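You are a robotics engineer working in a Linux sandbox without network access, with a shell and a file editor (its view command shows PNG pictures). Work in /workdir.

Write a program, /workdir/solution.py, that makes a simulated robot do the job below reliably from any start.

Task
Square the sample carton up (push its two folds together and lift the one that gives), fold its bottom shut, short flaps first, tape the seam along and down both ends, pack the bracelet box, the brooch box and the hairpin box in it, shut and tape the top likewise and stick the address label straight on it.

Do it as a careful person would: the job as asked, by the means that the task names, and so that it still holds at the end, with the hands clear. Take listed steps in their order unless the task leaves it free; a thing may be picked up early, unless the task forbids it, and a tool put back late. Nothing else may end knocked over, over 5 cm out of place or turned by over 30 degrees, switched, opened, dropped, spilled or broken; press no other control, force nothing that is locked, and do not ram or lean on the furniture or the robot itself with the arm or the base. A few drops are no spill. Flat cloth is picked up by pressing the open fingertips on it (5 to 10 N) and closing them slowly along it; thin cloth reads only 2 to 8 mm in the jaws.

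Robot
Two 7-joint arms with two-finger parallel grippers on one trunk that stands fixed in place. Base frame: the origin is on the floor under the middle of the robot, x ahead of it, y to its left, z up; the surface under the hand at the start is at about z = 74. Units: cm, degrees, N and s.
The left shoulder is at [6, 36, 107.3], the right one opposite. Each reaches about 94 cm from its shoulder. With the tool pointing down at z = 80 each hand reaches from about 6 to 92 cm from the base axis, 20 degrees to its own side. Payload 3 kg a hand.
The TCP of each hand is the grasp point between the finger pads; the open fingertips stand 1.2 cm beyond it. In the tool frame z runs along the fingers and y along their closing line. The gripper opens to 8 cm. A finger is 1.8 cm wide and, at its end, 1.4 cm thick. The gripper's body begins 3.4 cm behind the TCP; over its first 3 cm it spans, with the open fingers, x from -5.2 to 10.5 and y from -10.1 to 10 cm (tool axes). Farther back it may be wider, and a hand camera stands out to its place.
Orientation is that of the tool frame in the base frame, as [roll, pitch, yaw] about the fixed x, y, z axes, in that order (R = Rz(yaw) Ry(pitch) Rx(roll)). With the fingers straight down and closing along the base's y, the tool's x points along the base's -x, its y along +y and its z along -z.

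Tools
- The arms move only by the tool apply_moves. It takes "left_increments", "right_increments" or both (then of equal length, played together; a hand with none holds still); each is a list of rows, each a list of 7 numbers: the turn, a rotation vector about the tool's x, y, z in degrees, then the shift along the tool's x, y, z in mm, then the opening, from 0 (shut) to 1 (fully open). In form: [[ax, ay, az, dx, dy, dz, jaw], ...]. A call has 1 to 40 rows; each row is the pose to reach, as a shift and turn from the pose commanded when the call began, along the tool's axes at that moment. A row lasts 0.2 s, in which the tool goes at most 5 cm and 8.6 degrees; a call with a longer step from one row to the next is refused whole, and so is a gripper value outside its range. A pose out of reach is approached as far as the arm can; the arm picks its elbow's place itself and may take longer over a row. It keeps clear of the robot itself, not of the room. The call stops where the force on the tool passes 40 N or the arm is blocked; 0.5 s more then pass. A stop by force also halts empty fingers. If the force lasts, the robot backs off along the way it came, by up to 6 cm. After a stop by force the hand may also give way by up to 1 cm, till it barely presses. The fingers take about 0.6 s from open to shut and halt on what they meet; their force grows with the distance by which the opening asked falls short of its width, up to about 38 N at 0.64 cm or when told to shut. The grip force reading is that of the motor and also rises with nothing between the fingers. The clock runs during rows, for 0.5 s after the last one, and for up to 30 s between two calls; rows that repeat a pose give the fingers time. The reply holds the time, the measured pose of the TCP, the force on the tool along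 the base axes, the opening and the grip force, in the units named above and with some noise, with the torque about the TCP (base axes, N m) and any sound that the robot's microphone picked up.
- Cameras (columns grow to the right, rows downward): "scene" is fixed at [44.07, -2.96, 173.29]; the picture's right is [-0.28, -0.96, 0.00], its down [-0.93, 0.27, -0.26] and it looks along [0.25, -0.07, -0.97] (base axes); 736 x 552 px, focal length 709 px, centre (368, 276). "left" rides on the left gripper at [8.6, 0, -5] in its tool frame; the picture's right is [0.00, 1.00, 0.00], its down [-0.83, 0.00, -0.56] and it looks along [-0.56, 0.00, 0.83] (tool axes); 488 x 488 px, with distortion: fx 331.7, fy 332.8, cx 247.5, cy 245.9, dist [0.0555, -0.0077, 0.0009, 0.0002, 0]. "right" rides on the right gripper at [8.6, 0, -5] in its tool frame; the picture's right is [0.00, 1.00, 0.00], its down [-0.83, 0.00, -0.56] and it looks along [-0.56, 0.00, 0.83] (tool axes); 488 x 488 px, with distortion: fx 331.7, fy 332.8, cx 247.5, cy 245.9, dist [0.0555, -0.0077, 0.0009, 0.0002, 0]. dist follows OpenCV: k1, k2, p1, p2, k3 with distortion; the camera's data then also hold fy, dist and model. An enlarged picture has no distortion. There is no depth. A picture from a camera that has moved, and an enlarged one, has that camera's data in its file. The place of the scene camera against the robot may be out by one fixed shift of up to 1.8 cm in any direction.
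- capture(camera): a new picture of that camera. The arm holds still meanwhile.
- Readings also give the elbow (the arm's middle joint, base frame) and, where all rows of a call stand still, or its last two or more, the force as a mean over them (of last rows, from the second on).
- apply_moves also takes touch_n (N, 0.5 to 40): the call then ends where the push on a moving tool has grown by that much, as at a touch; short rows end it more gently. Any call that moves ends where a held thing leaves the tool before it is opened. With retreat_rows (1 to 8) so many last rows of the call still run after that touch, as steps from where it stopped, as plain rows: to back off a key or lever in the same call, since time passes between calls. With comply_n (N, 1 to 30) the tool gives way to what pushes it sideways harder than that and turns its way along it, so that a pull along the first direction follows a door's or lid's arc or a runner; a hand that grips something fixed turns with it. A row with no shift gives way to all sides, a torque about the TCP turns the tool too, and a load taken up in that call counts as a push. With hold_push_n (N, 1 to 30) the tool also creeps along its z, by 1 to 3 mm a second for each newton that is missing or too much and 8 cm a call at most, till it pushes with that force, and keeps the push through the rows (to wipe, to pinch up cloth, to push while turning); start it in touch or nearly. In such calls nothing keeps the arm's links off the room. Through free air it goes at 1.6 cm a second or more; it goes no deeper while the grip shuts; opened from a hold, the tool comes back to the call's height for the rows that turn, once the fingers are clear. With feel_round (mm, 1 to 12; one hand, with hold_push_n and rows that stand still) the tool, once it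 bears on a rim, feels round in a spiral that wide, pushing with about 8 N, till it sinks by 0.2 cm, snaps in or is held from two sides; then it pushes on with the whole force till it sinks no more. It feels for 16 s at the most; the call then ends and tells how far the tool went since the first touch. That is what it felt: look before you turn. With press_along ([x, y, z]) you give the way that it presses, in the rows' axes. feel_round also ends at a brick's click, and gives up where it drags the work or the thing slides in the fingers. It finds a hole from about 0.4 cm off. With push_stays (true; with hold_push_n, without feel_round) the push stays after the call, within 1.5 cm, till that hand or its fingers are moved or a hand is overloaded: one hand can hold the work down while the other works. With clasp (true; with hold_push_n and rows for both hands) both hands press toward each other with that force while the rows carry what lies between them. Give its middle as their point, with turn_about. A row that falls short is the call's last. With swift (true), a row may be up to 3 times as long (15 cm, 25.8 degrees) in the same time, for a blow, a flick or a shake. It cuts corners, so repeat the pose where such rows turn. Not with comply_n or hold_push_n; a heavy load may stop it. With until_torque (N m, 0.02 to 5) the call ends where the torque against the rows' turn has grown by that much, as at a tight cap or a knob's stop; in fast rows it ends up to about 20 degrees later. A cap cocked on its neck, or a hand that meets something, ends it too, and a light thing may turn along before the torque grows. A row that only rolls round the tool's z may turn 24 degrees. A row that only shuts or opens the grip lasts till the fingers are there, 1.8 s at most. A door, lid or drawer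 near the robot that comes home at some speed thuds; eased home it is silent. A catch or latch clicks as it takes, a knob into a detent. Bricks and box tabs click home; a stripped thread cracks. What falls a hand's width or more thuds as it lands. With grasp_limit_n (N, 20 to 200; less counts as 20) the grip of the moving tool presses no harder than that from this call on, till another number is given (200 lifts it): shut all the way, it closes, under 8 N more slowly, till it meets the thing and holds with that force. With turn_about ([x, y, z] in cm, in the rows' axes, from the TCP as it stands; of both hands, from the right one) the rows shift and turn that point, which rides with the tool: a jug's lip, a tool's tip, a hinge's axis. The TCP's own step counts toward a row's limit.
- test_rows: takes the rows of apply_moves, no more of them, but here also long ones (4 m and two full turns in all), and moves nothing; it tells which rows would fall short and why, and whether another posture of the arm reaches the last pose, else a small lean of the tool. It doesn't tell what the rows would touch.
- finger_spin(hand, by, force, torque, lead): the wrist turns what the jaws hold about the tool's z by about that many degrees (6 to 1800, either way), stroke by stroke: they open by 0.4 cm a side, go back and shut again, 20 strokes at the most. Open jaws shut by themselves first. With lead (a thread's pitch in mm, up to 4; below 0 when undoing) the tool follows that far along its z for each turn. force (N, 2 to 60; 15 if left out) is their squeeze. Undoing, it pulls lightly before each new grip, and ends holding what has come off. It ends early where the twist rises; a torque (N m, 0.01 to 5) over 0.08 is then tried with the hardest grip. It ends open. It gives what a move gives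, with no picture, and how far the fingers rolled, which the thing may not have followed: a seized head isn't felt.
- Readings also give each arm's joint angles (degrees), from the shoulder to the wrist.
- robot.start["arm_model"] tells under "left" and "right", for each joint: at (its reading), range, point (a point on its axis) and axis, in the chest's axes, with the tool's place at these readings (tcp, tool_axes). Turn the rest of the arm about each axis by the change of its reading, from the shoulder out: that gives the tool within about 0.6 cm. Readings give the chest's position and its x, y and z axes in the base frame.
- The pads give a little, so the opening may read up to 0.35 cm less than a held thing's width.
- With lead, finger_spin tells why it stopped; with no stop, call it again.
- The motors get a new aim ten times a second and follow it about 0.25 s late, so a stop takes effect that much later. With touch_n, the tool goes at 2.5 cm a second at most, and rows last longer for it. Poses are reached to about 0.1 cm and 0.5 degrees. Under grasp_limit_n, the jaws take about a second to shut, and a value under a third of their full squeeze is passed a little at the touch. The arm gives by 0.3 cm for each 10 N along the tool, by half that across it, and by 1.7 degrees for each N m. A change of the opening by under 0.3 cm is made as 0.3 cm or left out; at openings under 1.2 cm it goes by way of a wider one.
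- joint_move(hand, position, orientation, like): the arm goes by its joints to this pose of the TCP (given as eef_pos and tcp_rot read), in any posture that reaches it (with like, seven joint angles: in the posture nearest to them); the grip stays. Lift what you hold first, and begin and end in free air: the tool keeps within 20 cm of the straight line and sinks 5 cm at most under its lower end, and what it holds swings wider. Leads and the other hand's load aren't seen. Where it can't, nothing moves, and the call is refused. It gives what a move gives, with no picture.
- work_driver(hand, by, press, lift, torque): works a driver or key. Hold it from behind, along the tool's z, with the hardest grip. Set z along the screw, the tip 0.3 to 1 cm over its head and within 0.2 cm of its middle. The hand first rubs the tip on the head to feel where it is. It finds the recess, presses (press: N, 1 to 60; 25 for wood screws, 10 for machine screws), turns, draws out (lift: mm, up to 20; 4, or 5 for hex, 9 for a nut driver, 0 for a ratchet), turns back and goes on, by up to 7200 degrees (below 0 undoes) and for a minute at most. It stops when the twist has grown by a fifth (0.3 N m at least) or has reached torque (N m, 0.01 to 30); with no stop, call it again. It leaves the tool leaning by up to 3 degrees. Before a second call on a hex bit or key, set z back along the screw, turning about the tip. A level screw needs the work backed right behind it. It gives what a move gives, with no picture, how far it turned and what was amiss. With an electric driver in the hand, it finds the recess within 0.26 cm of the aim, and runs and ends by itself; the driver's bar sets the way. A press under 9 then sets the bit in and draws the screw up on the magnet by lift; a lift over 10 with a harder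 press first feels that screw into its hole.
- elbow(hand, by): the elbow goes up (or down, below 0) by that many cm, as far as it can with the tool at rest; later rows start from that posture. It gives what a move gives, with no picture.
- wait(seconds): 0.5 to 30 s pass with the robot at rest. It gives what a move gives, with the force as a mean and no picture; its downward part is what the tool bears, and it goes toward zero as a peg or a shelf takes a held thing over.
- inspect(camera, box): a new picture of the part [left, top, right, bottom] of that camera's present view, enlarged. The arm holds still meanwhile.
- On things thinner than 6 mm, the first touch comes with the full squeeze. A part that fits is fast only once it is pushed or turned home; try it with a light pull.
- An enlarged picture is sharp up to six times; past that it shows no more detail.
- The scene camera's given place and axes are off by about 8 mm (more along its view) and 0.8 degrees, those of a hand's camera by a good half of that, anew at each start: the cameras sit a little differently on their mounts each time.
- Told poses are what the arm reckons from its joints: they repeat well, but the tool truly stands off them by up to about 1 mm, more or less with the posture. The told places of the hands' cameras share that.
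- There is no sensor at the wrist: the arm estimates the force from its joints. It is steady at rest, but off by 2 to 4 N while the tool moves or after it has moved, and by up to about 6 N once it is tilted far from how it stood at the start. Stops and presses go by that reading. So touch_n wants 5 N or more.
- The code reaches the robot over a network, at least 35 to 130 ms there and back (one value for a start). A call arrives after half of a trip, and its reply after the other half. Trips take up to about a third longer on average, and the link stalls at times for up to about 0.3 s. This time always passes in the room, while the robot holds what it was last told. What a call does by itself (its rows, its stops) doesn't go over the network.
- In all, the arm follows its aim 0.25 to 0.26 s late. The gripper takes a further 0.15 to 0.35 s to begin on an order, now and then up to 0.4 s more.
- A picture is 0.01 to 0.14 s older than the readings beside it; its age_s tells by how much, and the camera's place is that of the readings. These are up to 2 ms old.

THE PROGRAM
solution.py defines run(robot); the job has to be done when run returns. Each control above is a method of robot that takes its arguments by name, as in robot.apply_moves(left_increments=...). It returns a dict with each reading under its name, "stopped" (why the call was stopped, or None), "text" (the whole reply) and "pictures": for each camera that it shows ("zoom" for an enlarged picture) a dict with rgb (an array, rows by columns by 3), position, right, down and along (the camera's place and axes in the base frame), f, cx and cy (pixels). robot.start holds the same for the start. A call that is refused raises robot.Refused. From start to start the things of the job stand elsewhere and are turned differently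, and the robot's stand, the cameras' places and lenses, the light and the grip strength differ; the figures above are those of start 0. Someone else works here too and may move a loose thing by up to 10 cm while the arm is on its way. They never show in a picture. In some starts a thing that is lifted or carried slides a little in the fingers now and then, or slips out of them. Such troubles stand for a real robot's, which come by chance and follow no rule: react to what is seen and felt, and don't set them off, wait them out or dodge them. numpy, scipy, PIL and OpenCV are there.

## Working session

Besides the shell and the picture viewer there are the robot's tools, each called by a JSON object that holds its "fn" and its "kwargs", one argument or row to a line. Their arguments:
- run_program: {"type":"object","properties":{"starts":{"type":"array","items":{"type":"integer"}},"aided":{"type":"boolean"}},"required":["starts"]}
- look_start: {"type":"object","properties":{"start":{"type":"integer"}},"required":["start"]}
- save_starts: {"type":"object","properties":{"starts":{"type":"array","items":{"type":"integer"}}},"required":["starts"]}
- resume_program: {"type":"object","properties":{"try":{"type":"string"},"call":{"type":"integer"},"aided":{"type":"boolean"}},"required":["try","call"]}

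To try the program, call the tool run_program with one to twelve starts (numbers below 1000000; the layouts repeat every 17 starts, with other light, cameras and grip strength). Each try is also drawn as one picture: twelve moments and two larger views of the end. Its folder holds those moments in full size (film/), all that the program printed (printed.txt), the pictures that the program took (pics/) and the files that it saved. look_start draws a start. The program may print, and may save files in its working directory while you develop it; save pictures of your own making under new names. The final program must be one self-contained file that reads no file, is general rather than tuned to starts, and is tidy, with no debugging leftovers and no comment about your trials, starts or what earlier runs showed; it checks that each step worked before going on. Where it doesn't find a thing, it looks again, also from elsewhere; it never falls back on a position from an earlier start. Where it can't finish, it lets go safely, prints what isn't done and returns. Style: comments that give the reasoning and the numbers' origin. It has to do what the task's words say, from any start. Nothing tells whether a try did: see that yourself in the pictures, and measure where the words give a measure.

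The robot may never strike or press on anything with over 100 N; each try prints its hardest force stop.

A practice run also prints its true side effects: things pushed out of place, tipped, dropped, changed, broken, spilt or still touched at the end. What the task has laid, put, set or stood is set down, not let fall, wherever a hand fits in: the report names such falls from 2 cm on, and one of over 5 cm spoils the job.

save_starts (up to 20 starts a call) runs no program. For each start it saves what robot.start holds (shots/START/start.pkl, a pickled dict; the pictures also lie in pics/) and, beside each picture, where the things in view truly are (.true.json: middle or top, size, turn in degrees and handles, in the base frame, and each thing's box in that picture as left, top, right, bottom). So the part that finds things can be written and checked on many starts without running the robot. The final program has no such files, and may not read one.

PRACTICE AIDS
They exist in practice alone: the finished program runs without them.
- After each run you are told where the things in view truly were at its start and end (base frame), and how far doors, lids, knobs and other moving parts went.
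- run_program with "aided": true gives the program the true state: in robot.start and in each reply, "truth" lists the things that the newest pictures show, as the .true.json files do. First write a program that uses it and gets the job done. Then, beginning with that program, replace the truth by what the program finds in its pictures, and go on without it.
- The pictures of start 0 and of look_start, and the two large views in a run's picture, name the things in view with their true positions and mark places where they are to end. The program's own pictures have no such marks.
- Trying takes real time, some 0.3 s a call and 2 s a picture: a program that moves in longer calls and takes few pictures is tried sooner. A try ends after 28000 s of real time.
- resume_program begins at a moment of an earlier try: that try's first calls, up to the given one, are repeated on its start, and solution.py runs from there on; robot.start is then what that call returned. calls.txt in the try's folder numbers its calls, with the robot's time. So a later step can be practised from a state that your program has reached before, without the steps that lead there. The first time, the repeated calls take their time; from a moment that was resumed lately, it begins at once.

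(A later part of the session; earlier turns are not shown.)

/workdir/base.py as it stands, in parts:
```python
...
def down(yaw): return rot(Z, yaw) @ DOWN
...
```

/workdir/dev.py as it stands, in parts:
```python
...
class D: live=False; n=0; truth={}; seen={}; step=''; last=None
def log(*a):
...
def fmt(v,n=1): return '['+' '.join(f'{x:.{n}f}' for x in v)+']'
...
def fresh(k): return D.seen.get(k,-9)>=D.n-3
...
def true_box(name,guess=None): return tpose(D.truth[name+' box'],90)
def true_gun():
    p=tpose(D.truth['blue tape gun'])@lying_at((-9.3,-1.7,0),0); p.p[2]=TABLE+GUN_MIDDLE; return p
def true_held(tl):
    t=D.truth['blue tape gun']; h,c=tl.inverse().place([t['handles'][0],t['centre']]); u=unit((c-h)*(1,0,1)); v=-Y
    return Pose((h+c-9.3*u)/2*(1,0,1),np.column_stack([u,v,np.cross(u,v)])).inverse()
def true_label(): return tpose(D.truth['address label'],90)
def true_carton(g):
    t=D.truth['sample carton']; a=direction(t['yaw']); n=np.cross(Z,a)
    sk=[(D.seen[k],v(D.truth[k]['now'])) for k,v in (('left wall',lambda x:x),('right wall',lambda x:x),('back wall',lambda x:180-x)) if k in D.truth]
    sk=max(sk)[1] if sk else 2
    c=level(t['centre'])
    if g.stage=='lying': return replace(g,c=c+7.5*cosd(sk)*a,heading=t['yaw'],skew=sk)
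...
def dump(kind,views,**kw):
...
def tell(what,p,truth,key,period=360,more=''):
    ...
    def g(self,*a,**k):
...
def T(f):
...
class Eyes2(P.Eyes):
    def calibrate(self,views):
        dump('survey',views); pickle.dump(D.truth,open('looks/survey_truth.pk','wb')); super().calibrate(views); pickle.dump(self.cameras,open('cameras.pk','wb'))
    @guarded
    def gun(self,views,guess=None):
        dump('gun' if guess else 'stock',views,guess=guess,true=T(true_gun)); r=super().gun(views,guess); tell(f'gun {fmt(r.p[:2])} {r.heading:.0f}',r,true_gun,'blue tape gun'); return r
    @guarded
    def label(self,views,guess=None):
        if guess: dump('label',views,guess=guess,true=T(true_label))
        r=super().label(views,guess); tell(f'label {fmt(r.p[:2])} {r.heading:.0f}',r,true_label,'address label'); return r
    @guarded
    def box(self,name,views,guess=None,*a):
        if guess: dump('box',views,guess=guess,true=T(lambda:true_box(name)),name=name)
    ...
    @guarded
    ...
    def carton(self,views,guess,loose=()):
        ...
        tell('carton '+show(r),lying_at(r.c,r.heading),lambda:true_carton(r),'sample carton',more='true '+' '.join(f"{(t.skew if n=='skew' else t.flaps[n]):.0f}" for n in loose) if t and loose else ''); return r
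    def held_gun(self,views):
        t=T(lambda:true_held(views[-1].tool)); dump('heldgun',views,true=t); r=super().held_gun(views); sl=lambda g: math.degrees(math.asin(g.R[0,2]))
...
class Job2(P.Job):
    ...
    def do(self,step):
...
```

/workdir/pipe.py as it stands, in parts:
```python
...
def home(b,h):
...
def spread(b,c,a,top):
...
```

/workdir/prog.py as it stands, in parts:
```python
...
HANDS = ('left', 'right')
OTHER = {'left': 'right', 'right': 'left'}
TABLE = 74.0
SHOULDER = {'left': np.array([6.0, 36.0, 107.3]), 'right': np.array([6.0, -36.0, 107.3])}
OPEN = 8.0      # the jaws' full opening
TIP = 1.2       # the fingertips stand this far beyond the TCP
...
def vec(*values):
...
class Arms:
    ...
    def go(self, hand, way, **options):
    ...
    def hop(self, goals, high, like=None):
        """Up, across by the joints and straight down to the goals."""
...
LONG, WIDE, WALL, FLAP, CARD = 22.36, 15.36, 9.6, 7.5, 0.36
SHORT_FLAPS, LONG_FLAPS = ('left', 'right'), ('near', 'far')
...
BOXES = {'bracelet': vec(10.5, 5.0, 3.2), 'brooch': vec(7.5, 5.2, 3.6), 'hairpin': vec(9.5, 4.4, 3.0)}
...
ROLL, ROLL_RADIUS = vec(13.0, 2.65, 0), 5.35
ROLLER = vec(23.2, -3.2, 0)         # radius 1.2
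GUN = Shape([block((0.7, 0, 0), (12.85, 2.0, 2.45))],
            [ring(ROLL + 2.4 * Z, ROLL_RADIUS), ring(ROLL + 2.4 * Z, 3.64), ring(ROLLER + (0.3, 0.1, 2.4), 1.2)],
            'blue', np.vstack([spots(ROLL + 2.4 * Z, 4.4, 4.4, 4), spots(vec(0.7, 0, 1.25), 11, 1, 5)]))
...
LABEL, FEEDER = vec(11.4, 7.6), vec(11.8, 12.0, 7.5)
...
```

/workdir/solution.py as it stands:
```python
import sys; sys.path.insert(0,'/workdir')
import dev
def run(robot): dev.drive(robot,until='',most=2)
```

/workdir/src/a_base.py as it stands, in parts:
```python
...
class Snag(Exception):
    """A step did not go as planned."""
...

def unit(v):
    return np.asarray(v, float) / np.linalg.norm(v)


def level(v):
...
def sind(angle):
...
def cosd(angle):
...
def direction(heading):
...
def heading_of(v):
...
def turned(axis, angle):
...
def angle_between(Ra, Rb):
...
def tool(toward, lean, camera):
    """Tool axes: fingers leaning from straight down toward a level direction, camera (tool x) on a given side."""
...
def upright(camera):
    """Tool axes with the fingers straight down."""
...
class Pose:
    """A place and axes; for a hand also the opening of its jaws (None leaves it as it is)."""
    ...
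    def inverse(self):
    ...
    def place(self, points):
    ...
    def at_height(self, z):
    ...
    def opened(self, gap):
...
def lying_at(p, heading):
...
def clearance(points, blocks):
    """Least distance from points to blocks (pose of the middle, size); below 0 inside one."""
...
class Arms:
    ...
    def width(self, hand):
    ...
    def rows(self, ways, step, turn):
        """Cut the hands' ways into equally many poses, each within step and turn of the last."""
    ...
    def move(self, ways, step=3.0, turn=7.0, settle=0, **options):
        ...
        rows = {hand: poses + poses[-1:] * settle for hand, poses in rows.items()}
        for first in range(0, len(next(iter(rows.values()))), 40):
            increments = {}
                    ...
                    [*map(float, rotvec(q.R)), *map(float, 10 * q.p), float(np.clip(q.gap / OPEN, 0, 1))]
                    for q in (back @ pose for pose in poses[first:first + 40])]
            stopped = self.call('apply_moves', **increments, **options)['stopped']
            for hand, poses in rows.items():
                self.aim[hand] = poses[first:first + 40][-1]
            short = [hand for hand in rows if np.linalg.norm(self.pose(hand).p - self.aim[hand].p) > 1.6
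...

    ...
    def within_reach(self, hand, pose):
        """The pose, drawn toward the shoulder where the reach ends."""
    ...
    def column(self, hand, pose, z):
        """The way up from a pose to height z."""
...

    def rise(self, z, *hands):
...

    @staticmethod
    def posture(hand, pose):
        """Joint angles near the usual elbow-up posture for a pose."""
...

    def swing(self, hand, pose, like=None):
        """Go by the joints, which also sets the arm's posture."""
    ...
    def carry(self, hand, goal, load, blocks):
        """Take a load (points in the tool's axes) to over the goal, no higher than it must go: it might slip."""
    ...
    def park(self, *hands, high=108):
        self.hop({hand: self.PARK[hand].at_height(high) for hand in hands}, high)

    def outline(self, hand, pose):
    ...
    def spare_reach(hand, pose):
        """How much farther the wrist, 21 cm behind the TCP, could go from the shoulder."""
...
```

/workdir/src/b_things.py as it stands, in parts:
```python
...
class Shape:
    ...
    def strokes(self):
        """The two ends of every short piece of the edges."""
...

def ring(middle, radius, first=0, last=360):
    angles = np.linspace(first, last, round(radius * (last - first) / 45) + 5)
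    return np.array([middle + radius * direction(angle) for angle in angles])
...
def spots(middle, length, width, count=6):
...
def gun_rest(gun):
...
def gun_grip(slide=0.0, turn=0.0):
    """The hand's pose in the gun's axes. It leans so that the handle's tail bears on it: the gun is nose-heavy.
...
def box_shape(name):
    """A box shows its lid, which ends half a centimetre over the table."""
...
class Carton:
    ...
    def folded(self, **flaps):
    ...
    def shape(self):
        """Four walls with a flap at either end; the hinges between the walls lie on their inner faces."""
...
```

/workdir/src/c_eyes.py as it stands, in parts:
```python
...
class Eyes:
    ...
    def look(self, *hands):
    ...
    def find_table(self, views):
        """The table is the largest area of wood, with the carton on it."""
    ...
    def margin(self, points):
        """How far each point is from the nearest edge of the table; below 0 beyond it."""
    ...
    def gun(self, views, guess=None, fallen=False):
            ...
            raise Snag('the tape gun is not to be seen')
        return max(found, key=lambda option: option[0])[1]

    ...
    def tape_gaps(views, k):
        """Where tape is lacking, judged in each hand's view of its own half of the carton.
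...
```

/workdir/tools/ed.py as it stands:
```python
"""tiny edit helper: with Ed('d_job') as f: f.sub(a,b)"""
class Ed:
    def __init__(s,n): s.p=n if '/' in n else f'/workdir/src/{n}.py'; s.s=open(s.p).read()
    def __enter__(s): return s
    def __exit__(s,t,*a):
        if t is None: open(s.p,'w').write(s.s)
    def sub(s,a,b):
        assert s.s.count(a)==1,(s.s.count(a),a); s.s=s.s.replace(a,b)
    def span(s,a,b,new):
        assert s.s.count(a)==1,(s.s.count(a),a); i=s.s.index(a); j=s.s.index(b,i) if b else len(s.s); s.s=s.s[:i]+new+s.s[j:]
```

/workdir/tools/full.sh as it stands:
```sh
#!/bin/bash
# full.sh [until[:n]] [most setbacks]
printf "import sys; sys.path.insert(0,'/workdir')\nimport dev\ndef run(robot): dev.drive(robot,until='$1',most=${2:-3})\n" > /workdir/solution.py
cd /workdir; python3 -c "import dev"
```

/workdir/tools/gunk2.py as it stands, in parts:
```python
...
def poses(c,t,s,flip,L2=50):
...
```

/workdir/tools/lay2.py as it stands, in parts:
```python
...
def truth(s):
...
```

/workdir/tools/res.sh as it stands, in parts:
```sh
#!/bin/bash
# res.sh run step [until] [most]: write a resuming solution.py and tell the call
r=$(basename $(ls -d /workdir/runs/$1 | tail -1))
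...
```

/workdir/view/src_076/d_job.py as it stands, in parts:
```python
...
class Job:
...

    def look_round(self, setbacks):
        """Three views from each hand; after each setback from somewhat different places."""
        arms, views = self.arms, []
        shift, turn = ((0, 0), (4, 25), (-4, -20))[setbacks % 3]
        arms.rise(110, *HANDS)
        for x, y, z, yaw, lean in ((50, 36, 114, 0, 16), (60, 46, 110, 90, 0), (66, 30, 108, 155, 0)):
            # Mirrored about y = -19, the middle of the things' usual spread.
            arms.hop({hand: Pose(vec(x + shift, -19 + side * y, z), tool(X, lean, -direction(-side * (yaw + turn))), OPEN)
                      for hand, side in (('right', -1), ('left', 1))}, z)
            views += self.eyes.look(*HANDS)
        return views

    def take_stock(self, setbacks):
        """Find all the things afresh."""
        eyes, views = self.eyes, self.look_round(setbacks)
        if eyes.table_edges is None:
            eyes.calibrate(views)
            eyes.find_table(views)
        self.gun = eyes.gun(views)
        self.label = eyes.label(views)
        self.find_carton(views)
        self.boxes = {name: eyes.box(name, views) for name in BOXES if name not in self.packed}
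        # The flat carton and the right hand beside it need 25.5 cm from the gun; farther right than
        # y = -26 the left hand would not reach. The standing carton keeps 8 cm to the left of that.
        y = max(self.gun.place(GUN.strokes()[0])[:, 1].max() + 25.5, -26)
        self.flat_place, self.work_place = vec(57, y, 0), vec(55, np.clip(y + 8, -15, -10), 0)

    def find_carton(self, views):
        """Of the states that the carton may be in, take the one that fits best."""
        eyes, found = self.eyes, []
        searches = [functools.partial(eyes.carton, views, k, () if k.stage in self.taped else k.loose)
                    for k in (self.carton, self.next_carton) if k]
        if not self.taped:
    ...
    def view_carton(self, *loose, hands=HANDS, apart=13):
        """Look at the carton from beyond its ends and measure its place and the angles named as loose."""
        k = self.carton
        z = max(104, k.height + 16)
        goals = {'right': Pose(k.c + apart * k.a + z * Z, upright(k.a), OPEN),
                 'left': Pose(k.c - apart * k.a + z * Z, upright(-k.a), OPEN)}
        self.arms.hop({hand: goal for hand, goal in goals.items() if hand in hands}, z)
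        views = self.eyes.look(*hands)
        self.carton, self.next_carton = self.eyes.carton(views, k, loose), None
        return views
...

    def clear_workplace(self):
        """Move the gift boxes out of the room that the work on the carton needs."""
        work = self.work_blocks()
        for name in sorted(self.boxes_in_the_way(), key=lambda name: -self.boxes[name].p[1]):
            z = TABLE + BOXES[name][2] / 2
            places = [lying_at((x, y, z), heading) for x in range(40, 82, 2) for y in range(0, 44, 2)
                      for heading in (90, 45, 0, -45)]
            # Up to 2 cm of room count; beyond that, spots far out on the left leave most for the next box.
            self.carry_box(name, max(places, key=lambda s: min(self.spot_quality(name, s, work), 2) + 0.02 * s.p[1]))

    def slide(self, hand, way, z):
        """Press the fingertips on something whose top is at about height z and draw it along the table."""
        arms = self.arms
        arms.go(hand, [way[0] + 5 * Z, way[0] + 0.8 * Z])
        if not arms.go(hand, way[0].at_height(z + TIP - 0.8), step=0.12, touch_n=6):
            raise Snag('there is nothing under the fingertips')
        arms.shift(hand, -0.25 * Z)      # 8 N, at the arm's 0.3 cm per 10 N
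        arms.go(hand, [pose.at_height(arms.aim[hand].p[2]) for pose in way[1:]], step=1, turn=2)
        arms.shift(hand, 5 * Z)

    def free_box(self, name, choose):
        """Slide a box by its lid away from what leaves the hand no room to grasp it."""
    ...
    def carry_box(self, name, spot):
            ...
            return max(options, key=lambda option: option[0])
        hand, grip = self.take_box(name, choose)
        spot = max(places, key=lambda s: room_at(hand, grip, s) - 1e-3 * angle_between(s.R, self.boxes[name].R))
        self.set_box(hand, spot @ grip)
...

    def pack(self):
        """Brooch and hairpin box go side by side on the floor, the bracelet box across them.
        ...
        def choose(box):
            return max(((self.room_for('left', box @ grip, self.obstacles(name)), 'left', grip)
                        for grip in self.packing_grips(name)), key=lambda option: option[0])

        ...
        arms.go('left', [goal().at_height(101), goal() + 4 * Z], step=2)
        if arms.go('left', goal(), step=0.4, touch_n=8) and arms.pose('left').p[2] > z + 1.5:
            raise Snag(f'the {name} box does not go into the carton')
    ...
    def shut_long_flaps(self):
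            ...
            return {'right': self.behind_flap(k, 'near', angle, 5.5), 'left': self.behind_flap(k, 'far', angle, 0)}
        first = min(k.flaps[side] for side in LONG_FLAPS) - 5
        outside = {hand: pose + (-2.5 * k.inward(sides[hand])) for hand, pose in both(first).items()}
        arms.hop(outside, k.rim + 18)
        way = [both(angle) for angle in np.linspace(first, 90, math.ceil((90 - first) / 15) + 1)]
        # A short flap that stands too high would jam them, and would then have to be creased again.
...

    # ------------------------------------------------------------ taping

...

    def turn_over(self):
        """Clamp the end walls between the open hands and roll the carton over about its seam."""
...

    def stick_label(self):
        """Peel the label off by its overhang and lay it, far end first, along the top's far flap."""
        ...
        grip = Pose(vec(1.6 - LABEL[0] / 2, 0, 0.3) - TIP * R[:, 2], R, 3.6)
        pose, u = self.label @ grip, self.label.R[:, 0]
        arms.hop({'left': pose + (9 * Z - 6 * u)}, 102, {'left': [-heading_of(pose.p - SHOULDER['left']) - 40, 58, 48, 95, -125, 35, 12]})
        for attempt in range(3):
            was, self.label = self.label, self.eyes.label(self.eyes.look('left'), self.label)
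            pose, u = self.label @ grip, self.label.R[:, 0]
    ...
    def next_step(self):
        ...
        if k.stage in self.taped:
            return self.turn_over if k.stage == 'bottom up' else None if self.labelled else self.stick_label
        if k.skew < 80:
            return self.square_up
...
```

```bash
cd /workdir; cat > /tmp/e2.py <<'EOF'
from ed import Ed
with Ed('d_job') as f:
    f.span('    def look_round(self','    def find_carton(','''    def look_round(self, setbacks):
        """Three views from each hand. After a setback they come from other places, and two more cover the table's ends."""
        arms, views = self.arms, []
        shift, turn = ((0, 0), (4, 25), (-4, -20))[setbacks % 3]
        stations = [(50, 36, 114, 0, 16), (60, 46, 110, 90, 0), (66, 30, 108, 155, 0)]
        if setbacks:
            stations = [(50, 42, 114, -100 - turn, 0), (68, 38, 112, -45 - turn, 10)] + stations
        arms.rise(110, *HANDS)
        for x, y, z, yaw, lean in stations:
            # Mirrored about y = -19, the middle of the things' usual spread.
            arms.hop({hand: Pose(vec(x + shift, -19 + side * y, z), tool(X, lean, -direction(-side * (yaw + turn))), OPEN)
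                      for hand, side in (('right', -1), ('left', 1))}, z)
            views += self.eyes.look(*HANDS)
        return views

    def take_stock(self, setbacks):
        """Find all the things afresh."""
        eyes, views = self.eyes, self.look_round(setbacks)
        if eyes.table_edges is None:
            eyes.calibrate(views)
        eyes.find_table(views)
        self.gun = eyes.gun(views, fallen=self.gun_home is not None)
        self.label = eyes.label(views)
        self.find_carton(views)
        self.boxes = {name: eyes.box(name, views) for name in BOXES if name not in self.packed}
        if self.carton.stage == 'lying':
            # The flat carton and the right hand beside it need 25.5 cm from the gun; farther right than
            # y = -26 the left hand would not reach. The standing carton keeps 8 cm to the left of that.
            y = max(self.gun.place(GUN.strokes()[0])[:, 1].max() + 25.5, -26)
            self.flat_place, self.work_place = vec(57, y, 0), vec(55, np.clip(y + 8, -15, -10), 0)

''')
    f.sub('''    @staticmethod
    def box_grip(''','''    def solids(self, but=None):
        """Everything on the table, as blocks."""
        gun = [(self.gun @ pose, size) for pose, size in (HANDLE, GUN_BODY) if but != 'gun']
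        boxes = [(box, BOXES[name]) for name, box in self.boxes.items() if name != but]
        return [self.feeder_block()] + gun + boxes + self.carton.shape().blocks

    @staticmethod
    def box_grip(''')
    f.span('    def clear_workplace(','    def slide(','''    def clear_workplace(self):
        """Move a gift box out of the room that the work on the carton needs."""
        name = max(self.boxes_in_the_way(), key=lambda name: self.boxes[name].p[1])
        work, blocks = self.work_blocks(), self.obstacles(name)

        def choose(box):
            # The left hand does it if it can; the right one only gets a box part of the way.
            return max(((min(self.room_for(hand, box @ grip, blocks), enough), hand, grip)
                        for hand, enough in (('left', 1.5), ('right', 0.5)) for grip in self.parking_grips(name)), key=first)

        def merit(spot):
            # Up to 2 cm of room count; beyond that, spots far out on the left leave most for the next box.
            return (min(self.spot_quality(name, spot, work), 2) + 3 * min(self.room_for(hand, spot @ grip, blocks) - 1, 0)
                    + 0.02 * spot.p[1] - 1e-4 * angle_between(spot.R, self.boxes[name].R))
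        hand, grip = self.take_box(name, choose)
        spot = max((lying_at((x, y, self.boxes[name].p[2]), heading) for x in range(40, 82, 2)
                    for y in range(0, 44 if hand == 'left' else 22, 2) for heading in range(0, 360, 45)), key=merit)
        self.set_box(hand, name, grip, spot)
        self.boxes[name] = self.eyes.box(name, self.eyes.look(hand), spot)

''')
    f.span('    def free_box(','    def pack(self)','''    def nudge(self, point, shift, blocks, gap=0.6):
        """Slide a thing by this point of its top, with the hand and in the way that has most room."""
        options = [(hand, Pose(point + TIP * Z, tool(direction(yaw), lean, direction(yaw)), gap))
                   for lean in (0, 15, -15, -25, 30, 45) for hand in HANDS for yaw in range(0, 360, 20)]
        hand, pose = max(options, key=lambda option: min(2, *(self.room_for(option[0], option[1] + d, blocks) for d in (0, shift))))
        self.arms.park(OTHER[hand])
        self.arms.hop({hand: pose + 8 * Z}, max(102, self.carton.height + 14))
        self.slide(hand, [pose, pose + shift], point[2])

    def free_box(self, name, choose):
        """Slide a box by its lid away from what leaves the hand no room to grasp it."""
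        box, blocks = self.boxes[name], self.obstacles(name)
        near = blocks + [(pose + 1 * Z, size) for pose, size in self.carton.shape().blocks]

        def merit(shift):
            outlines = np.vstack([self.box_outline(name, box + t * shift) for t in (0.5, 1)])
            return min(choose(box + shift)[0], 1.5, 2 + 3 * clearance(outlines, near), self.eyes.margin(outlines).min())
        shift = max((d * direction(heading) for d in (4, 7, 10) for heading in range(0, 360, 30)), key=merit)
        self.nudge(box.p + BOXES[name][2] / 2 * Z, shift, blocks)
        self.boxes[name] = box + shift

    def take_box(self, name, choose):
        """Look at a box from above and grasp it as `choose` says (room to spare, hand, grip)."""
        arms = self.arms
        for attempt in range(5):
            if choose(self.boxes[name])[0] < 0.4 and attempt < 2:
                self.free_box(name, choose)
            _, hand, grip = choose(self.boxes[name])
            pose = self.boxes[name] @ grip
            high = max(102, self.carton.height + 14)
            if np.linalg.norm(level(arms.aim[hand].p - pose.p)) > 12 or angle_between(arms.aim[hand].R, pose.R) > 30:
                if self.carton.stage != 'upright' or np.linalg.norm(level(arms.aim[OTHER[hand]].p - pose.p)) < 30:
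                    arms.park(OTHER[hand])
                arms.hop({hand: pose.at_height(high)}, high)
            arms.go(hand, pose + 11 * Z, settle=2)
            was, self.boxes[name] = self.boxes[name], self.eyes.box(name, self.eyes.look(hand), self.boxes[name])
            if np.linalg.norm(self.boxes[name].p - was.p) > 1 or angle_between(self.boxes[name].R, was.R) > 10:
                continue
            pose = self.boxes[name] @ grip
            arms.go(hand, pose + 3.5 * Z)
            if not arms.go(hand, pose, step=0.4, touch_n=8):
                arms.grip(hand, 0, grasp_limit_n=20)
                if abs(arms.width(hand) - BOXES[name][1]) < 0.6:
                    self.put_down = functools.partial(self.set_box, hand, name, grip, self.boxes[name])
                    return hand, grip
                arms.grip(hand, grip.gap)
            arms.shift(hand, 11 * Z)
        raise Snag(f'could not grasp the {name} box')

    def carry_box(self, hand, name, grip, goal):
        self.arms.carry(hand, goal + 3 * Z, grip.inverse().place(box_shape(name).strokes()[0]), self.solids(but=name))

    def set_box(self, hand, name, grip, spot):
        arms, pose = self.arms, spot @ grip
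        self.carry_box(hand, name, grip, pose)
        arms.go(hand, pose.opened(0) + 2 * Z)
        arms.go(hand, pose.opened(0) + (-0.3 * Z), step=0.25, touch_n=6)
        self.put_down = None
        arms.grip(hand, pose.gap)
        arms.go(hand, pose + 11 * Z, settle=2)

''')
    f.sub('''                        for grip in self.packing_grips(name)), key=lambda option: option[0])''','''                        for grip in self.packing_grips(name)), key=first)''')
    f.span('''        self.take_box(name, choose)
        arms.hop({'left': goal()''',"        if arms.go('left', goal(), step=0.4",'''        _, grip = self.take_box(name, choose)
        self.carry_box('left', name, grip, goal())
        self.carton = self.eyes.carton(self.eyes.look(*HANDS), self.carton)
        arms.go('left', [goal().at_height(arms.aim['left'].p[2]), goal() + 4 * Z], step=2)
''')
    f.sub("        first = min(k.flaps[side] for side in LONG_FLAPS) - 5","        start = min(k.flaps[side] for side in LONG_FLAPS) - 5")
    f.sub("in both(first).items()}","in both(start).items()}")
    f.sub("np.linspace(first, 90, math.ceil((90 - first) / 15) + 1)","np.linspace(start, 90, math.ceil((90 - start) / 15) + 1)")
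    f.span('    # ------------------------------------------------------------ taping','    def turn_over(','''    # ------------------------------------------------------------ the tape gun

    def gun_ready(self):
        """Whether the gun lies so that the right hand can take it for taping."""
        gun = self.gun
        return (gun_rest(gun) == 'plate down' and abs(gun.heading) < 40 and gun.p[0] > 40 and gun.p[1] < -44
                and self.arms.spare_reach('right', gun @ gun_grip()) > 0)

    def grasp_handle(self, grip):
        """Look at the gun from above, again if it has moved, and shut the jaws on its handle."""
        arms = self.arms
        for attempt in range(4):
            arms.go('right', arms.within_reach('right', self.gun @ grip + 11 * Z), settle=2)
            was, self.gun = self.gun, self.eyes.gun(self.eyes.look('right'), self.gun)
            pose = self.gun @ grip
            if np.linalg.norm(self.gun.p - was.p) < 1.5:
                arms.go('right', pose + 4.5 * Z)
                if not arms.go('right', pose + 1.1 * Z, step=0.5, touch_n=8):
                    break
        else:
            raise Snag("the fingers do not get down beside the gun's handle")
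        arms.go('right', pose, step=0.3)
        arms.grip('right', 0, grasp_limit_n=200)
        if abs(arms.width('right') - 2.2) > 0.5:
            raise Snag("the gun's handle is not between the fingers")

    def take_gun(self):
        # Leaning 2 degrees more and 0.2 cm deeper than it will hold it, the hand presses on the handle's tail.
        grip = Pose(vec(3.5, 0, -0.15), tool(X, 29, X), 4.8)
        pose = self.gun @ grip
        # Elbow out and wrist turned over: from the usual posture the last joint would not go far enough.
        bearing = heading_of(pose.p - SHOULDER['right'])
        self.arms.hop({'right': pose + 18 * Z}, 104, {'right': [bearing - 50, 45, 38, 120, -90, 10, bearing - 120 - self.gun.heading]})
        self.grasp_handle(grip)
        self.gun_home = self.gun_home or self.gun

    def gun_way(self, gun, grip):
        """The hand's way from just over a lying gun to where it holds it upright beyond the carton's right end.

        The gun is heavy and might slip, so it stays 4.5 cm over the table, just enough to pass a gift box.
        It is drawn back from the leaflet before it swings round.
        """
        k, start = self.carton, (gun @ grip).p
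        stations = [(*start[:2], gun.heading, 0), (min(start[0], 57), max(start[1], -68), gun.heading, 27),
                    (58, -52, k.heading - 45, 35), (*(k.c + 25 * k.a)[:2], k.heading - 90, 90)]
        way = []
        for x, y, heading, pitch in np.vstack([np.linspace(a, b, 6) for a, b in itertools.pairwise(stations)]):
            R = turned(Z, heading) @ turned(Y, pitch)
            way.append(Pose(vec(x, y, TABLE + 4.5 + (R @ (grip.p - NOSE_TIP))[2]), R @ grip.R))
        return way

    def lay_gun(self, grip, way):
        """Take the held gun along the way and lay it down where it was first taken from."""
        arms, pose = self.arms, self.gun_home @ grip
        self.put_down = None
        arms.go('right', way + [pose + 1.5 * Z])
        arms.go('right', pose + (-1 * Z), step=0.3, touch_n=5)
        arms.grip('right', 4.8)
        arms.go('right', pose.opened(4.8) + 18 * Z, settle=2)
        self.gun = self.eyes.gun(self.eyes.look('right'), self.gun_home)

    def put_gun_back(self):
        self.arms.park('left')
        self.take_gun()
        self.arms.shift('right', 4.5 * Z, step=1.5)
        self.lay_gun(gun_grip(), [self.gun_home @ gun_grip() + 4.5 * Z])

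    def right_gun(self):
        """Hang a fallen gun from the tail of its handle and lay it down again, plate down, where it can be taken."""
        arms, gun, blocks = self.arms, self.gun, self.solids(but='gun')
        u, flip = unit(level(gun.R[:, 0])), 1 if gun_rest(gun) == 'plate down' else -1
        # The camera's side and the lean toward the nose; at other leans the hand would meet the gun or the table.
        options = [(side, Pose(gun.place(TAIL), tool(u, lean, side * u), 4.8))
                   for side, leans in ((-flip, (10,)), (flip, (10,)), (-1, (-10, -25, 20)), (1, (25, 40))) for lean in leans]
        side, pose = max(options, key=lambda option: min(self.room_for('right', option[1], blocks), 1.5))
        if self.room_for('right', pose, blocks) < 0.5:
            point = gun.place(ROLL) * (1, 1, 0) + (TABLE + 5.3) * Z
            toward = level(vec(58, -55, 0) - gun.place(TAIL))
            shift = unit(toward) * min(np.linalg.norm(toward), 14)
            self.nudge(point, shift, blocks)
            raise Snag('the tape gun had to be drawn nearer')
        arms.park('left')
        arms.hop({'right': pose + 14 * Z}, max(104, self.carton.height + 14))
        self.grasp_handle(gun.inverse() @ pose)
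        length = NOSE_TIP[0] - TAIL[0] + 0.5
        ahead = direction(0 if side * flip < 0 else -20)       # so the last joint has room

        def rising(nose, toward, angle, lean, camera):
            """The hand holds the tail of a gun that stands on its nose, at this angle from the vertical."""
            back, up = length * sind(angle), length * cosd(angle) - NOSE_TIP[2] * sind(angle)
            return Pose(level(nose) - back * toward + (TABLE + up) * Z, tool(toward, lean, camera))
        # The nose stays on the table till the jaws' friction lifts it, some 20 degrees short of the vertical.
        tail = arms.aim['right'].p
        arms.go('right', arms.column('right', Pose(tail, arms.aim['right'].R), tail[2] + 12)
                + arms.column('right', Pose(tail + 12 * Z, upright(side * u)), TABLE + length + 3), step=1.5)
        camera = side * flip * ahead
        nose = max((vec(76, y, 0) for y in (-58, -66, -50, -74)),
                   key=lambda nose: min(3, clearance(nose + TABLE * Z + spots(-14 * X, 34, 20), blocks)))
        hanging = spots(0 * X, 16, 16, 4) + length * Z
        arms.carry('right', rising(nose - 8 * ahead, ahead, 0, 0, camera) + 3 * Z, hanging, blocks)
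        # Leaning the hand brings the nose ahead on whichever side it hung. On the arc that follows, the
        # nose comes down at the same spot whatever its angle.
        arms.go('right', [rising(nose, ahead, 0, 40, camera) + 2 * Z] + [
            rising(nose, ahead, angle, np.interp(angle, (45, 90), (40, 12)), camera) for angle in range(0, 91, 10)], step=1.5)
        arms.grip('right', 4.8)
        arms.go('right', arms.aim['right'] + (16 * Z + 8 * ahead), settle=2)
        self.gun = self.eyes.gun(self.eyes.look('right'), lying_at(
            nose - (length + TAIL[0]) * ahead + GUN_RESTS['plate down'][0].p, heading_of(ahead)))

    # ------------------------------------------------------------ taping

    def check_tape(self):
        gaps = self.eyes.tape_gaps(self.view_carton(), self.carton)
        if not gaps:
            self.taped.add(self.carton.stage)
        return gaps

    def tape_seam(self):
        """Roll the tape up the right end wall, along the seam and down the left end wall, and cut it there."""
        if min(self.carton.flaps[side] for side in LONG_FLAPS) > 80 and not self.check_tape():
            return
        self.shut_long_flaps()
        arms, eyes, k = self.arms, self.eyes, self.carton
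        top, grip = k.rim + 0.2, gun_grip()
        self.next_carton = k.folded(near=40, far=40)

        def roller(s, up, lean=0):
            """The roller's axle s along the way from the middle and `up` over the top; the gun leans forward."""
            R = turned(-k.n, lean) @ np.column_stack([-Z, k.a, -k.n])
            return Pose(k.c - s * k.a + (top + up) * Z - R @ ROLLER, R) @ grip

        def way_back():
            """Clear of the carton, over its top if need be, and home."""
            held = arms.aim['right'] @ grip.inverse()
            if held.R[2, 0] > -0.4 and held.p[1] < -40:     # hardly raised yet
                return []
            s = (k.c - held.place(ROLLER)) @ k.a
            over = [arms.aim['right'] + 3 * np.sign(-s) * k.a, roller(s + 3 * np.sign(s), 3.5, 30 * (s > 0)), roller(0, 3.5)]
            return (over if s > -11 else []) + [roller(-19, 3.5 if s > -11 else -3)] + self.gun_way(self.gun_home, grip)[::-1]
        self.take_gun()
        self.put_down = lambda: self.lay_gun(grip, way_back())
        arms.shift('right', 4.5 * Z, step=1.5)
        arms.go('right', self.gun_way(self.gun, grip) + [roller(-16, 0.8)], settle=3)
        facing, own = eyes.look(*HANDS)
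        turn = eyes.gun_turn(facing, own.tool)
        grip = gun_grip(eyes.gun_slide(own, turn), turn)
        arms.go('right', roller(-15, -5.3, 6))
        # The axle is 12.55 from the middle when the roller touches an end wall; the rest is pressure. Sideways
        # the gun yields in the jaws at about 5 N, so the way leads ever deeper to keep that force up.
        arms.go('right', [roller(-13.2, -5.3, 6), roller(-11.5, -5.3, 6)], step=0.4, settle=2)
        arms.go('right', roller(-10.9, -0.7, 6), step=0.4, settle=1)
        # The roller would catch on the flaps' edge: it passes 0.5 cm over it and then comes down.
        arms.go('right', [roller(-12.2, -0.3, 3), roller(-12.2, 0.8), roller(-11.6, 1.8), roller(-10.6, 1.8)], step=0.4)
        arms.go('right', roller(-10.6, 1.0), step=0.3, settle=2)
        arms.go('right', roller(-2, 1.0), step=0.7)

        # The tape now holds the flaps. The left hand clears the way and steadies the carton from the far side.
        hold = Pose(k.c - 2 * k.a + 6.3 * k.n + (top + 1.5) * Z, tool(-k.n, 35, -Z), 4.8)
        arms.go('left', [arms.aim['left'] + 6 * Z, replace(arms.aim['left'], p=k.c - 16 * k.a + 14 * k.n + (top + 12) * Z)])
        arms.swing('left', hold + (6 * Z + 3 * k.n), [-20, 60, 50, 80, 20, 90, -110])
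        arms.go('left', hold + 1 * Z)
        arms.go('left', hold + (-1 * Z), step=0.4, settle=2)
        grip = gun_grip(eyes.gun_slide(*eyes.look('right'), turn), turn)
        # The blade trails the roller: the gun leans forward to keep it off the wall, and back again to cut.
        # Leaning, it yields in the jaws, so the roller goes well past the edge before it comes down.
        arms.go('right', [roller(3, 1, 20), roller(9, 1, 50)], step=1, turn=3)
        arms.go('right', [roller(11.5, 1, 55), roller(13.4, 0.8, 62), roller(13.2, -0.6, 66), roller(11.6, -0.8, 66),
                          roller(11.2, -2, 66), roller(11, -5, 66)], step=0.4, turn=2, settle=2)
        arms.go('right', [roller(11.4, -5, 54), roller(11.5, -5, 46), roller(11.7, -5, 38)], step=0.5, turn=2, settle=2)
        arms.go('right', roller(15, -5, 35), step=0.5)
        arms.shift('left', 8 * Z + 3 * k.n)
        self.lay_gun(grip, way_back())
        gaps = self.check_tape()
        if gaps:
            raise Snag('there is no tape ' + ' or '.join(gaps))

''')
    f.span('    def stick_label(self):',"        for attempt in range(3):\n            was, self.label",'''    def label_grip(self):
        # Any flatter than 50 degrees from the vertical, the hand's body would meet the table.
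        R = tool(X, 50, Y)
        return self.label @ Pose(vec(1.6 - LABEL[0] / 2, 0, 0.3) - TIP * R[:, 2], R, 3.6)

    def room_at_label(self, shift=0 * X):
        """What the shut carton, so shifted, leaves of the room that the hand needs before the label."""
        k, pose = self.carton, self.label_grip()
        hand = np.vstack([self.arms.outline('left', pose + back * self.label.R[:, 0]) for back in (0, -3, -6)])
        return clearance(hand, [(lying_at(k.c + shift + (TABLE + 5) * Z, k.heading), vec(LONG, WIDE, WALL) + CARD)])

    def make_room_at_label(self):
        """Slide the shut carton aside by as little as will do."""
        self.view_carton()
        k, others = self.carton, self.solids()[:3]

        def merit(shift):
            outline = lying_at(k.c + shift + TABLE * Z, k.heading).place(spots(0 * X, LONG, WIDE))
            return min(self.room_at_label(shift), self.eyes.margin(outline).min() + 2, clearance(outline, others), 3)
        shift = max((d * direction(heading) for d in range(3, 22, 2) for heading in range(-180, -44, 15)), key=merit)
        self.nudge(k.c + (k.rim + CARD / 2) * Z, shift, others, OPEN)
        self.carton = replace(k, c=k.c + shift)
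        self.view_carton()

    def stick_label(self):
        """Peel the label off by its overhang and lay it, far end first, along the top's far flap."""
        arms = self.arms
        arms.park('right')
        pose, u = self.label_grip(), self.label.R[:, 0]
        arms.hop({'left': pose + (9 * Z - 6 * u)}, 102, {'left': [-heading_of(pose.p - SHOULDER['left']) - 40, 58, 48, 95, -125, 35, 12]})
''')
    f.sub('''            pose, u = self.label @ grip, self.label.R[:, 0]
            if np''','''            pose, u = self.label_grip(), self.label.R[:, 0]
            if self.room_at_label() < 0.5:
                return
            if np''')
    f.sub('''        k = self.carton
        if k.stage != 'upright' and self.boxes_in_the_way():''','''        k = self.carton
        if self.gun_home and not self.gun_in_place():
            if not self.gun_ready():
                return self.right_gun
            if 'upright' in self.taped:
                return self.put_gun_back
        if k.stage != 'upright' and self.boxes_in_the_way():''')
    f.sub('''            return self.turn_over if k.stage == 'bottom up' else None if self.labelled else self.stick_label
''','''            if k.stage == 'bottom up':
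                return self.turn_over
            return None if self.labelled else self.stick_label if self.room_at_label() > 0.5 else self.make_room_at_label
''')
    f.sub('''    def grasp_handle(self''','''    def gun_in_place(self):
        return np.linalg.norm(self.gun.p - self.gun_home.p) < 2.5 and angle_between(self.gun.R, self.gun_home.R) < 10

    def grasp_handle(self''')
with Ed('a_base') as f:
    f.sub('''def unit(v):''','''def first(items):
    return items[0]


def unit(v):''')
    f.sub("for first in range(0, len(next(iter(rows.values()))), 40):","for row in range(0, len(next(iter(rows.values()))), 40):")
    f.sub("for pose in poses[first:first + 40])]","for pose in poses[row:row + 40])]")
    f.sub("poses[first:first + 40][-1]","poses[row:row + 40][-1]")
    f.sub('''        self.hop({hand: self.PARK[hand].at_height(high) for hand in hands}, high)''','''        self.hop({hand: self.PARK[hand].at_height(high) for hand in hands
                  if np.linalg.norm(self.aim[hand].p - self.PARK[hand].at_height(high).p) > 1}, high)''')
with Ed('b_things') as f:
    f.sub("def ring(middle, radius, first=0, last=360):\n    angles = np.linspace(first, last, round(radius * (last - first) / 45) + 5)","def ring(middle, radius, start=0, end=360):\n    angles = np.linspace(start, end, round(radius * (end - start) / 45) + 5)")
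with Ed('c_eyes') as f:
    f.sub("return max(found, key=lambda option: option[0])[1]","return max(found, key=first)[1]")
with Ed('/workdir/dev.py') as f:
    f.span('def true_gun():','def true_held','''def true_gun():
    t=D.truth['blue tape gun']; h,c=vec(*t['handles'][0]),vec(*t['centre']); yaw=t['yaw']; best=None
    for pitch in range(-60,61):
        for sg in (1,-1):
            cr=cosd(t['tilt'])/cosd(pitch)
            if abs(cr)>1.002: continue
            R=turned(Z,yaw)@turned(Y,pitch)@turned(X,sg*math.degrees(math.acos(np.clip(cr,-1,1)))); e=np.linalg.norm(h+R@vec(9.3,1.7,0)-c)
            if best is None or e<best[0]: best=e,R
    return Pose(h,best[1])
def rpy(g): return fmt(Rotation.from_matrix(g.R).as_euler('xyz',degrees=True),0)
''')
    f.span('    def gun(self,views,guess=None):','    @guarded\n    def label','''    def gun(self,views,guess=None,fallen=False):
        t=T(true_gun); dump('gun' if guess else 'stock',views,guess=guess,true=t)
        if fallen and t: log('   true gun',fmt(t.p),rpy(t),'' if fresh('blue tape gun') else 'stale')
        r=super().gun(views,guess,fallen); tell(f'gun {fmt(r.p[:2])} {rpy(r)}',r,true_gun,'blue tape gun'); return r
''')
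    f.span('    def held_gun(self,views):','    @guarded\n    def stuck','''    @guarded
    def gun_turn(self,view,hand):
        dump('gunturn',[view],hand=hand,true=T(lambda:true_held(hand))); r=super().gun_turn(view,hand); log(f'   gun turn {r:.1f} e{D.last.edges:.2f}'); return r
    @guarded
    def gun_slide(self,view,turn):
        t=T(lambda:true_held(view.tool)); dump('gunslide',[view],true=t,turn=turn); s=super().gun_slide(view,turn); r=gun_grip(s,turn); sl=lambda g: math.degrees(math.asin(g.R[0,2]))
        if t: e=t.place(r.inverse().place(ROLLER))-ROLLER
        log('!!' if t and (abs(e[0])>.3 or abs(e[2])>.7) else '  ',f'gun slide {s:.2f} e{D.last.edges:.2f}',round(sl(r),1),*(['true',fmt(t.p,2),round(sl(t),1),'roller err',fmt(e)] if t else [])); return s
''')
EOF
PYTHONPATH=tools python3 /tmp/e2.py && tools/full.sh turn_over 1; grep -n "^STEP" runs/076_start44/log.txt | tr '\n' ';'; grep -n "^STEP" runs/076_start39/log.txt | tr '\n' ';'; tools/res.sh 076_start39 9 turn_over 1
```

```text
16:STEP 0 clear_workplace call 15;61:STEP 1 drag_flat call 49;74:STEP 2 open_tube call 60;93:STEP 3 stand_tube call 80;113:STEP 4 square_up call 96;140:STEP 5 crease_short_flaps call 121;153:STEP 6 tape_seam call 134;233:STEP 7 turn_over call 197;247:STEP 8 spread_long_flaps call 210;257:STEP 9 pack call 220;284:STEP 10 pack call 240;312:STEP 11 pack call 261;339:STEP 12 crease_short_flaps call 282;354:STEP 13 tape_seam call 297;434:STEP 14 stick_label call 360;15:STEP 0 clear_workplace call 14;71:STEP 1 clear_workplace call 57;116:STEP 2 drag_flat call 91;129:STEP 3 open_tube call 102;148:STEP 4 stand_tube call 122;168:STEP 5 square_up call 138;195:STEP 6 crease_short_flaps call 163;208:STEP 7 tape_seam call 176;259:STEP 8 tape_seam call 222;076_start39Traceback (most recent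 call last):
  File "<string>", line 3, in <module>
    print(pickle.load(open('/workdir/runs/076_start39/state9.pk','rb'))['n'])
                      ~~~~^^^^^^^^^^^^^^^^^^^^^^^^^^^^^^^^^^^^^^^^^^^^
FileNotFoundError: [Errno 2] No such file or directory: '/workdir/runs/076_start39/state9.pk'
```

```bash
cd /workdir; tools/res.sh 076_start39 7 turn_over 2
```

```text
076_start39 176
```

{"fn": "resume_program", "kwargs": {
  "try": "076_start39",
  "call": 176,
  "aided": true
}}

```text
start 39: the program ran to its end; ended at 551 s after 75 calls; force stops 0; side effects: none; picture: runs/077_start39/film.png
truly, at the start (base frame, cm): sample carton middle [62.5, -17.8, 74.2], turned -71.0 degrees; bracelet box middle [71.6, 7.7, 75.6], turned -147.0 degrees; sample carton inside top [58.5, -19.2, 81.8], turned -71.0 degrees; brooch box middle [57.3, 6.3, 75.8], turned -18.0 degrees; hairpin box middle [60.4, 27.7, 75.5], turned -96.0 degrees; address label middle [82.8, 13.3, 81.5], turned -93.0 degrees; sample carton back bottom flap middle [59.3, -34.8, 75.1], turned to 0.0 degrees (shut 90.0, open 0.0); sample carton front bottom flap middle [54.3, -20.7, 74.2], turned to 0.0 degrees (shut 90.0, open 0.0); sample carton left bottom flap middle [53.5, -17.2, 74.8], turned to 0.0 degrees (shut 90.0, open 0.0); sample carton back wall middle [67.4, -32.0, 75.1], turned to 178.0 degrees (shut 90.0, open 0.0); sample carton left wall middle [61.3, -14.5, 74.8], turned to 2.0 degrees (shut 90.0, open 0.0); sample carton back top flap middle [75.6, -29.1, 75.1], turned to 0.0 degrees (shut 90.0, open 0.0); sample carton front top flap middle [70.6, -15.0, 74.2], turned to 0.0 degrees (shut 90.0, open 0.0); sample carton left top flap middle [69.1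, -11.8, 74.8], turned to 0.0 degrees (shut 90.0, open 0.0); blue tape gun middle [65.3, -52.8, 76.9], turned -8.0 degrees; label feeder middle [85.4, 13.2, 77.7], turned -93.0 degrees
truly, at the end (base frame, cm): sample carton middle [48.4, -17.1, 86.4], turned -57.0 degrees; bracelet box middle [44.1, 28.1, 75.6], turned -90.0 degrees; sample carton inside top [54.8, -12.9, 90.6], turned -57.0 degrees; brooch box middle [74.1, 30.0, 75.8], turned -90.0 degrees; hairpin box middle [60.4, 27.7, 75.5], turned -96.0 degrees; sample carton left bottom flap middle [50.9, -7.0, 90.2], turned to 99.5 degrees (shut 90.0, open 0.0); sample carton back bottom flap middle [58.4, -11.4, 91.2], turned to 90.6 degrees (shut 90.0, open 0.0); blue tape gun middle [59.0, -17.4, 95.5], turned 117.0 degrees; sample carton left wall middle [49.0, -3.8, 86.4], turned to 87.4 degrees (shut 90.0, open 0.0); sample carton back wall middle [61.7, -9.3, 86.4], turned to 92.6 degrees (shut 90.0, open 0.0); sample carton front bottom flap middle [51.6, -15.0, 91.2], turned to 90.6 degrees (shut 90.0, open 0.0); sample carton right wall middle [61.1, -22.6, 86.4], turned to 87.4 degrees (shut 90.0, open 0.0); sample carton right bottom flap middle [59.2, -19.3, 90.1], turned to 100.9 degrees (shut 90.0, open 0.0); sample carton left top flap middle [48.9, -3.7, 78.2], turned to -1.1 degrees (shut 90.0, open 0.0); sample carton back top flap middle [61.6, -9.3, 77.8], turned to 1.7 degrees (shut 90.0, open 0.0); sample carton right top flap middle [61.1, -22.6, 78.2], turned to 0.3 degrees (shut 90.0, open 0.0)
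truly, parts that move: sample carton back bottom flap turns from 90 (shut) to 0 (open) degrees: 0 at the start, -6.7 to 90.6 on the way, 90.6 at the end; sample carton front bottom flap turns from 90 (shut) to 0 (open) degrees: 0 at the start, -1 to 90.6 on the way, 90.6 at the end; sample carton left bottom flap turns from 90 (shut) to 0 (open) degrees: 0 at the start, 0 to 147.7 on the way, 99.5 at the end; sample carton back wall turns from 90 (shut) to 0 (open) degrees: 178 at the start, 73.1 to 178 on the way, 92.6 at the end; sample carton left wall turns from 90 (shut) to 0 (open) degrees: 2 at the start, 2 to 106.9 on the way, 87.4 at the end; sample carton back top flap turns from 90 (shut) to 0 (open) degrees: 0 at the start, 0 to 3 on the way, 1.7 at the end; sample carton front top flap turns from 90 (shut) to 0 (open) degrees: 0 at the start, -1.1 to 2.1 on the way, -0.3 at the end; sample carton left top flap turns from 90 (shut) to 0 (open) degrees: 0 at the start, -1.1 to 0 on the way, -1.1 at the end
Setback: the right hand fell short of its pose
Setback: it found no way there; nothing moved
Setback: the tape gun is not to be seen
```

```bash
cd /workdir; r=$(ls -d runs/* | sort -V | tail -1); echo $r; grep -v "^#  moved" $r/log.txt | cut -c1-190 | tail -n +14 | head -120
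```

```text
runs/077_start39
#189 a R[50.7 -22.5 100.4] F[-1 -3 -2] w8.0 
#190 a R[50.6 -22.6 107.2] F[-0 -2 -2] w8.0 
#191 j R[63.9 -29.2 107.2] F[1 -2 -1] w8.0 q[9 6 -2 111 1 63 -115] 
   carton bot [55.3 -13.7] h-57.6 sk87 l111 r112 n90 f90 err[0.2 0.0] -0.6 e0.49 c0.00 
#193 j R[59.2 -53.6 104.0] F[1 -1 -0] w8.0 q[-111 60 99 133 -80 51 -142] 
#194 a R[59.2 -53.6 94.7] F[0 -1 -1] w4.8 
#195 a R[59.2 -53.6 87.8] F[-0 -2 -1] w4.8 
   gun [55.8 -53.1] [0 0 -8] err[-0.0 0.1] -0.2 e0.80 c1.00 
#197 a R[59.3 -53.6 81.2] F[1 -2 -1] w4.8 
#198 a R[59.2 -53.6 77.9] F[2 -3 -1] w4.8 
#199 a R[59.1 -53.6 77.0] F[-1 -2 4] w4.8 
#200 a R[59.2 -53.6 76.9] F[1 -2 2] w2.2/22 
#201 a R[59.2 -53.6 81.2] F[-1 -2 -5] w2.2/22 
#202 a R[67.4 -32.9 104.4] F[-1 -4 -6] w2.2/22 
#203 a R[65.4 -29.9 112.0] F[1 -3 -6] w2.2/22 
   gun turn 0.3 e0.73
   gun slide -0.11 e0.66 26.7 true [3.32 0.00 0.04] 27.1 roller err [-0.0 0.0 0.1]
#206 a R[63.8 -27.3 106.2] F[-1 -5 -8] w2.2/22 q[-75 26 76 145 -28 -27 -18] 
#207 a R[62.0 -24.6 106.3] F[3 -9 -7] w2.2/22 q[-73 20 77 148 -24 -31 -17] 
#208 a R[61.7 -24.0 110.8] F[1 -6 -7] w2.3/22  heard: rip
#209 a R[62.6 -25.3 113.0] F[3 -4 -5] w2.2/22 
#210 a R[62.6 -25.4 112.8] F[1 -5 6] w2.2/23  heard: rip
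#211 a R[58.0 -18.2 112.8] F[2 -6 8] w2.2/22  heard: rip, rip
#212 a L[58.5 7.4 103.4] F[2 0 -0] w3.4 
#213 j L[62.1 -7.0 98.9] F[1 0 -3] w3.4 q[3 53 45 66 -2 84 -110] 
#214 a L[59.5 -8.6 94.0] F[-0 -1 0] w4.8 
#215 a L[59.5 -8.6 92.8] F[-4 2 18] w4.8 
   gun slide -0.10 e0.65 26.7 true [3.23 0.00 0.08] 25.7 roller err [-0.1 0.0 -0.3]
#217 a R[52.1 -8.8 112.7] F[-3 -4 6] w2.2/22 q[-121 10 164 152 37 -33 -48]  right hand out of reach, approached as far as the arm can: row 12 (row 12: joint 3, 6 at its end (1 is at the shou
!! SETBACK #217 the right hand fell short of its pose tape_seam:1631 go:224
#218 a R[51.4 -8.1 112.7] F[3 -5 5] w2.2/22 q[-120 10 165 152 41 -33 -49]  right hand out of reach, approached as far as the arm can: row 1 (row 1: joint 3, 6 at its end (1 is at the shoulde
#219 a L[59.6 -8.6 92.9] F[-0 -1 -1] w6.8 
#220 a L[61.4 -7.4 95.2] F[-0 -1 -2] w6.8 
#221 a L[61.4 -7.4 108.1] F[-0 -3 -2] w6.8 
#222 a R[51.4 -8.1 112.7] F[1 -4 -0] w4.2 q[-120 10 164 152 41 -33 -49] 
#223 a L[61.5 -7.3 110.0] F[1 -4 -0] w6.8 
#224 a L[61.4 -7.4 114.0] F[0 -2 -1] w6.8 R[51.4 -8.2 113.5] F[0 -2 0] w4.2 q[-119 11 165 151 44 -32 -53]  heard: rip
#225 REFUSED joint_move it found no way there; nothing moved
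#225 j L[44.9 42.0 114.0] F[1 1 -1] w6.8 q[-9 -30 0 138 0 72 -9] 
#226 REFUSED joint_move it found no way there; nothing moved
!! SETBACK #225 it found no way there; nothing moved take_stock:954 look_round:947
#226 a L[45.0 42.0 114.0] F[1 1 -1] w8.0 
#227 a R[51.5 -8.1 113.5] F[-1 -3 -2] w6.3 q[-119 11 165 150 45 -31 -53] 
#228 j R[46.0 -61.0 114.0] F[1 -0 -1] w6.3 q[-35 -16 3 125 1 70 67] 
#229 j L[46.0 23.0 114.0] F[2 0 -0] w8.0 q[-27 -32 38 133 20 75 101] 
#230 a R[46.0 -61.0 114.0] F[1 -2 -0] w8.0 
#233 j R[64.0 -57.0 112.0] F[-0 -1 -0] w8.0 q[-27 5 6 107 3 58 24] 
#234 j L[64.1 19.0 112.0] F[2 1 -1] w8.0 q[18 3 -0 110 -4 57 64] 
#237 a L[64.1 19.0 114.0] F[2 1 -2] w8.0 R[64.0 -57.0 114.0] F[2 -3 -1] w8.0 
#238 j R[46.0 -55.0 114.0] F[-0 -2 -1] w8.0 q[-29 -29 1 141 10 54 -12] 
#239 j L[46.0 16.9 114.0] F[2 2 0] w8.0 q[26 -29 2 141 -8 53 52] 
#242 j R[56.0 -65.0 110.0] F[1 -2 -1] w8.0 q[-29 4 -1 109 0 67 -100] 
#243 j L[56.0 27.0 110.0] F[3 -0 -2] w8.0 q[12 -8 -2 124 -0 64 -60] 
#246 j R[62.0 -49.0 108.0] F[2 -0 -2] w8.0 q[-21 4 8 112 -1 64 -148] 
#247 j L[62.0 10.9 108.0] F[0 1 -1] w8.0 q[19 11 6 103 -1 66 -110] 
   true gun [63.0 -25.1 91.6] [90 -14 117] 
!! unseen the tape gun is not to be seen e0.07 c0.24 #249
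!! SETBACK #249 the tape gun is not to be seen take_stock:958 gun:845
HALT 249
```

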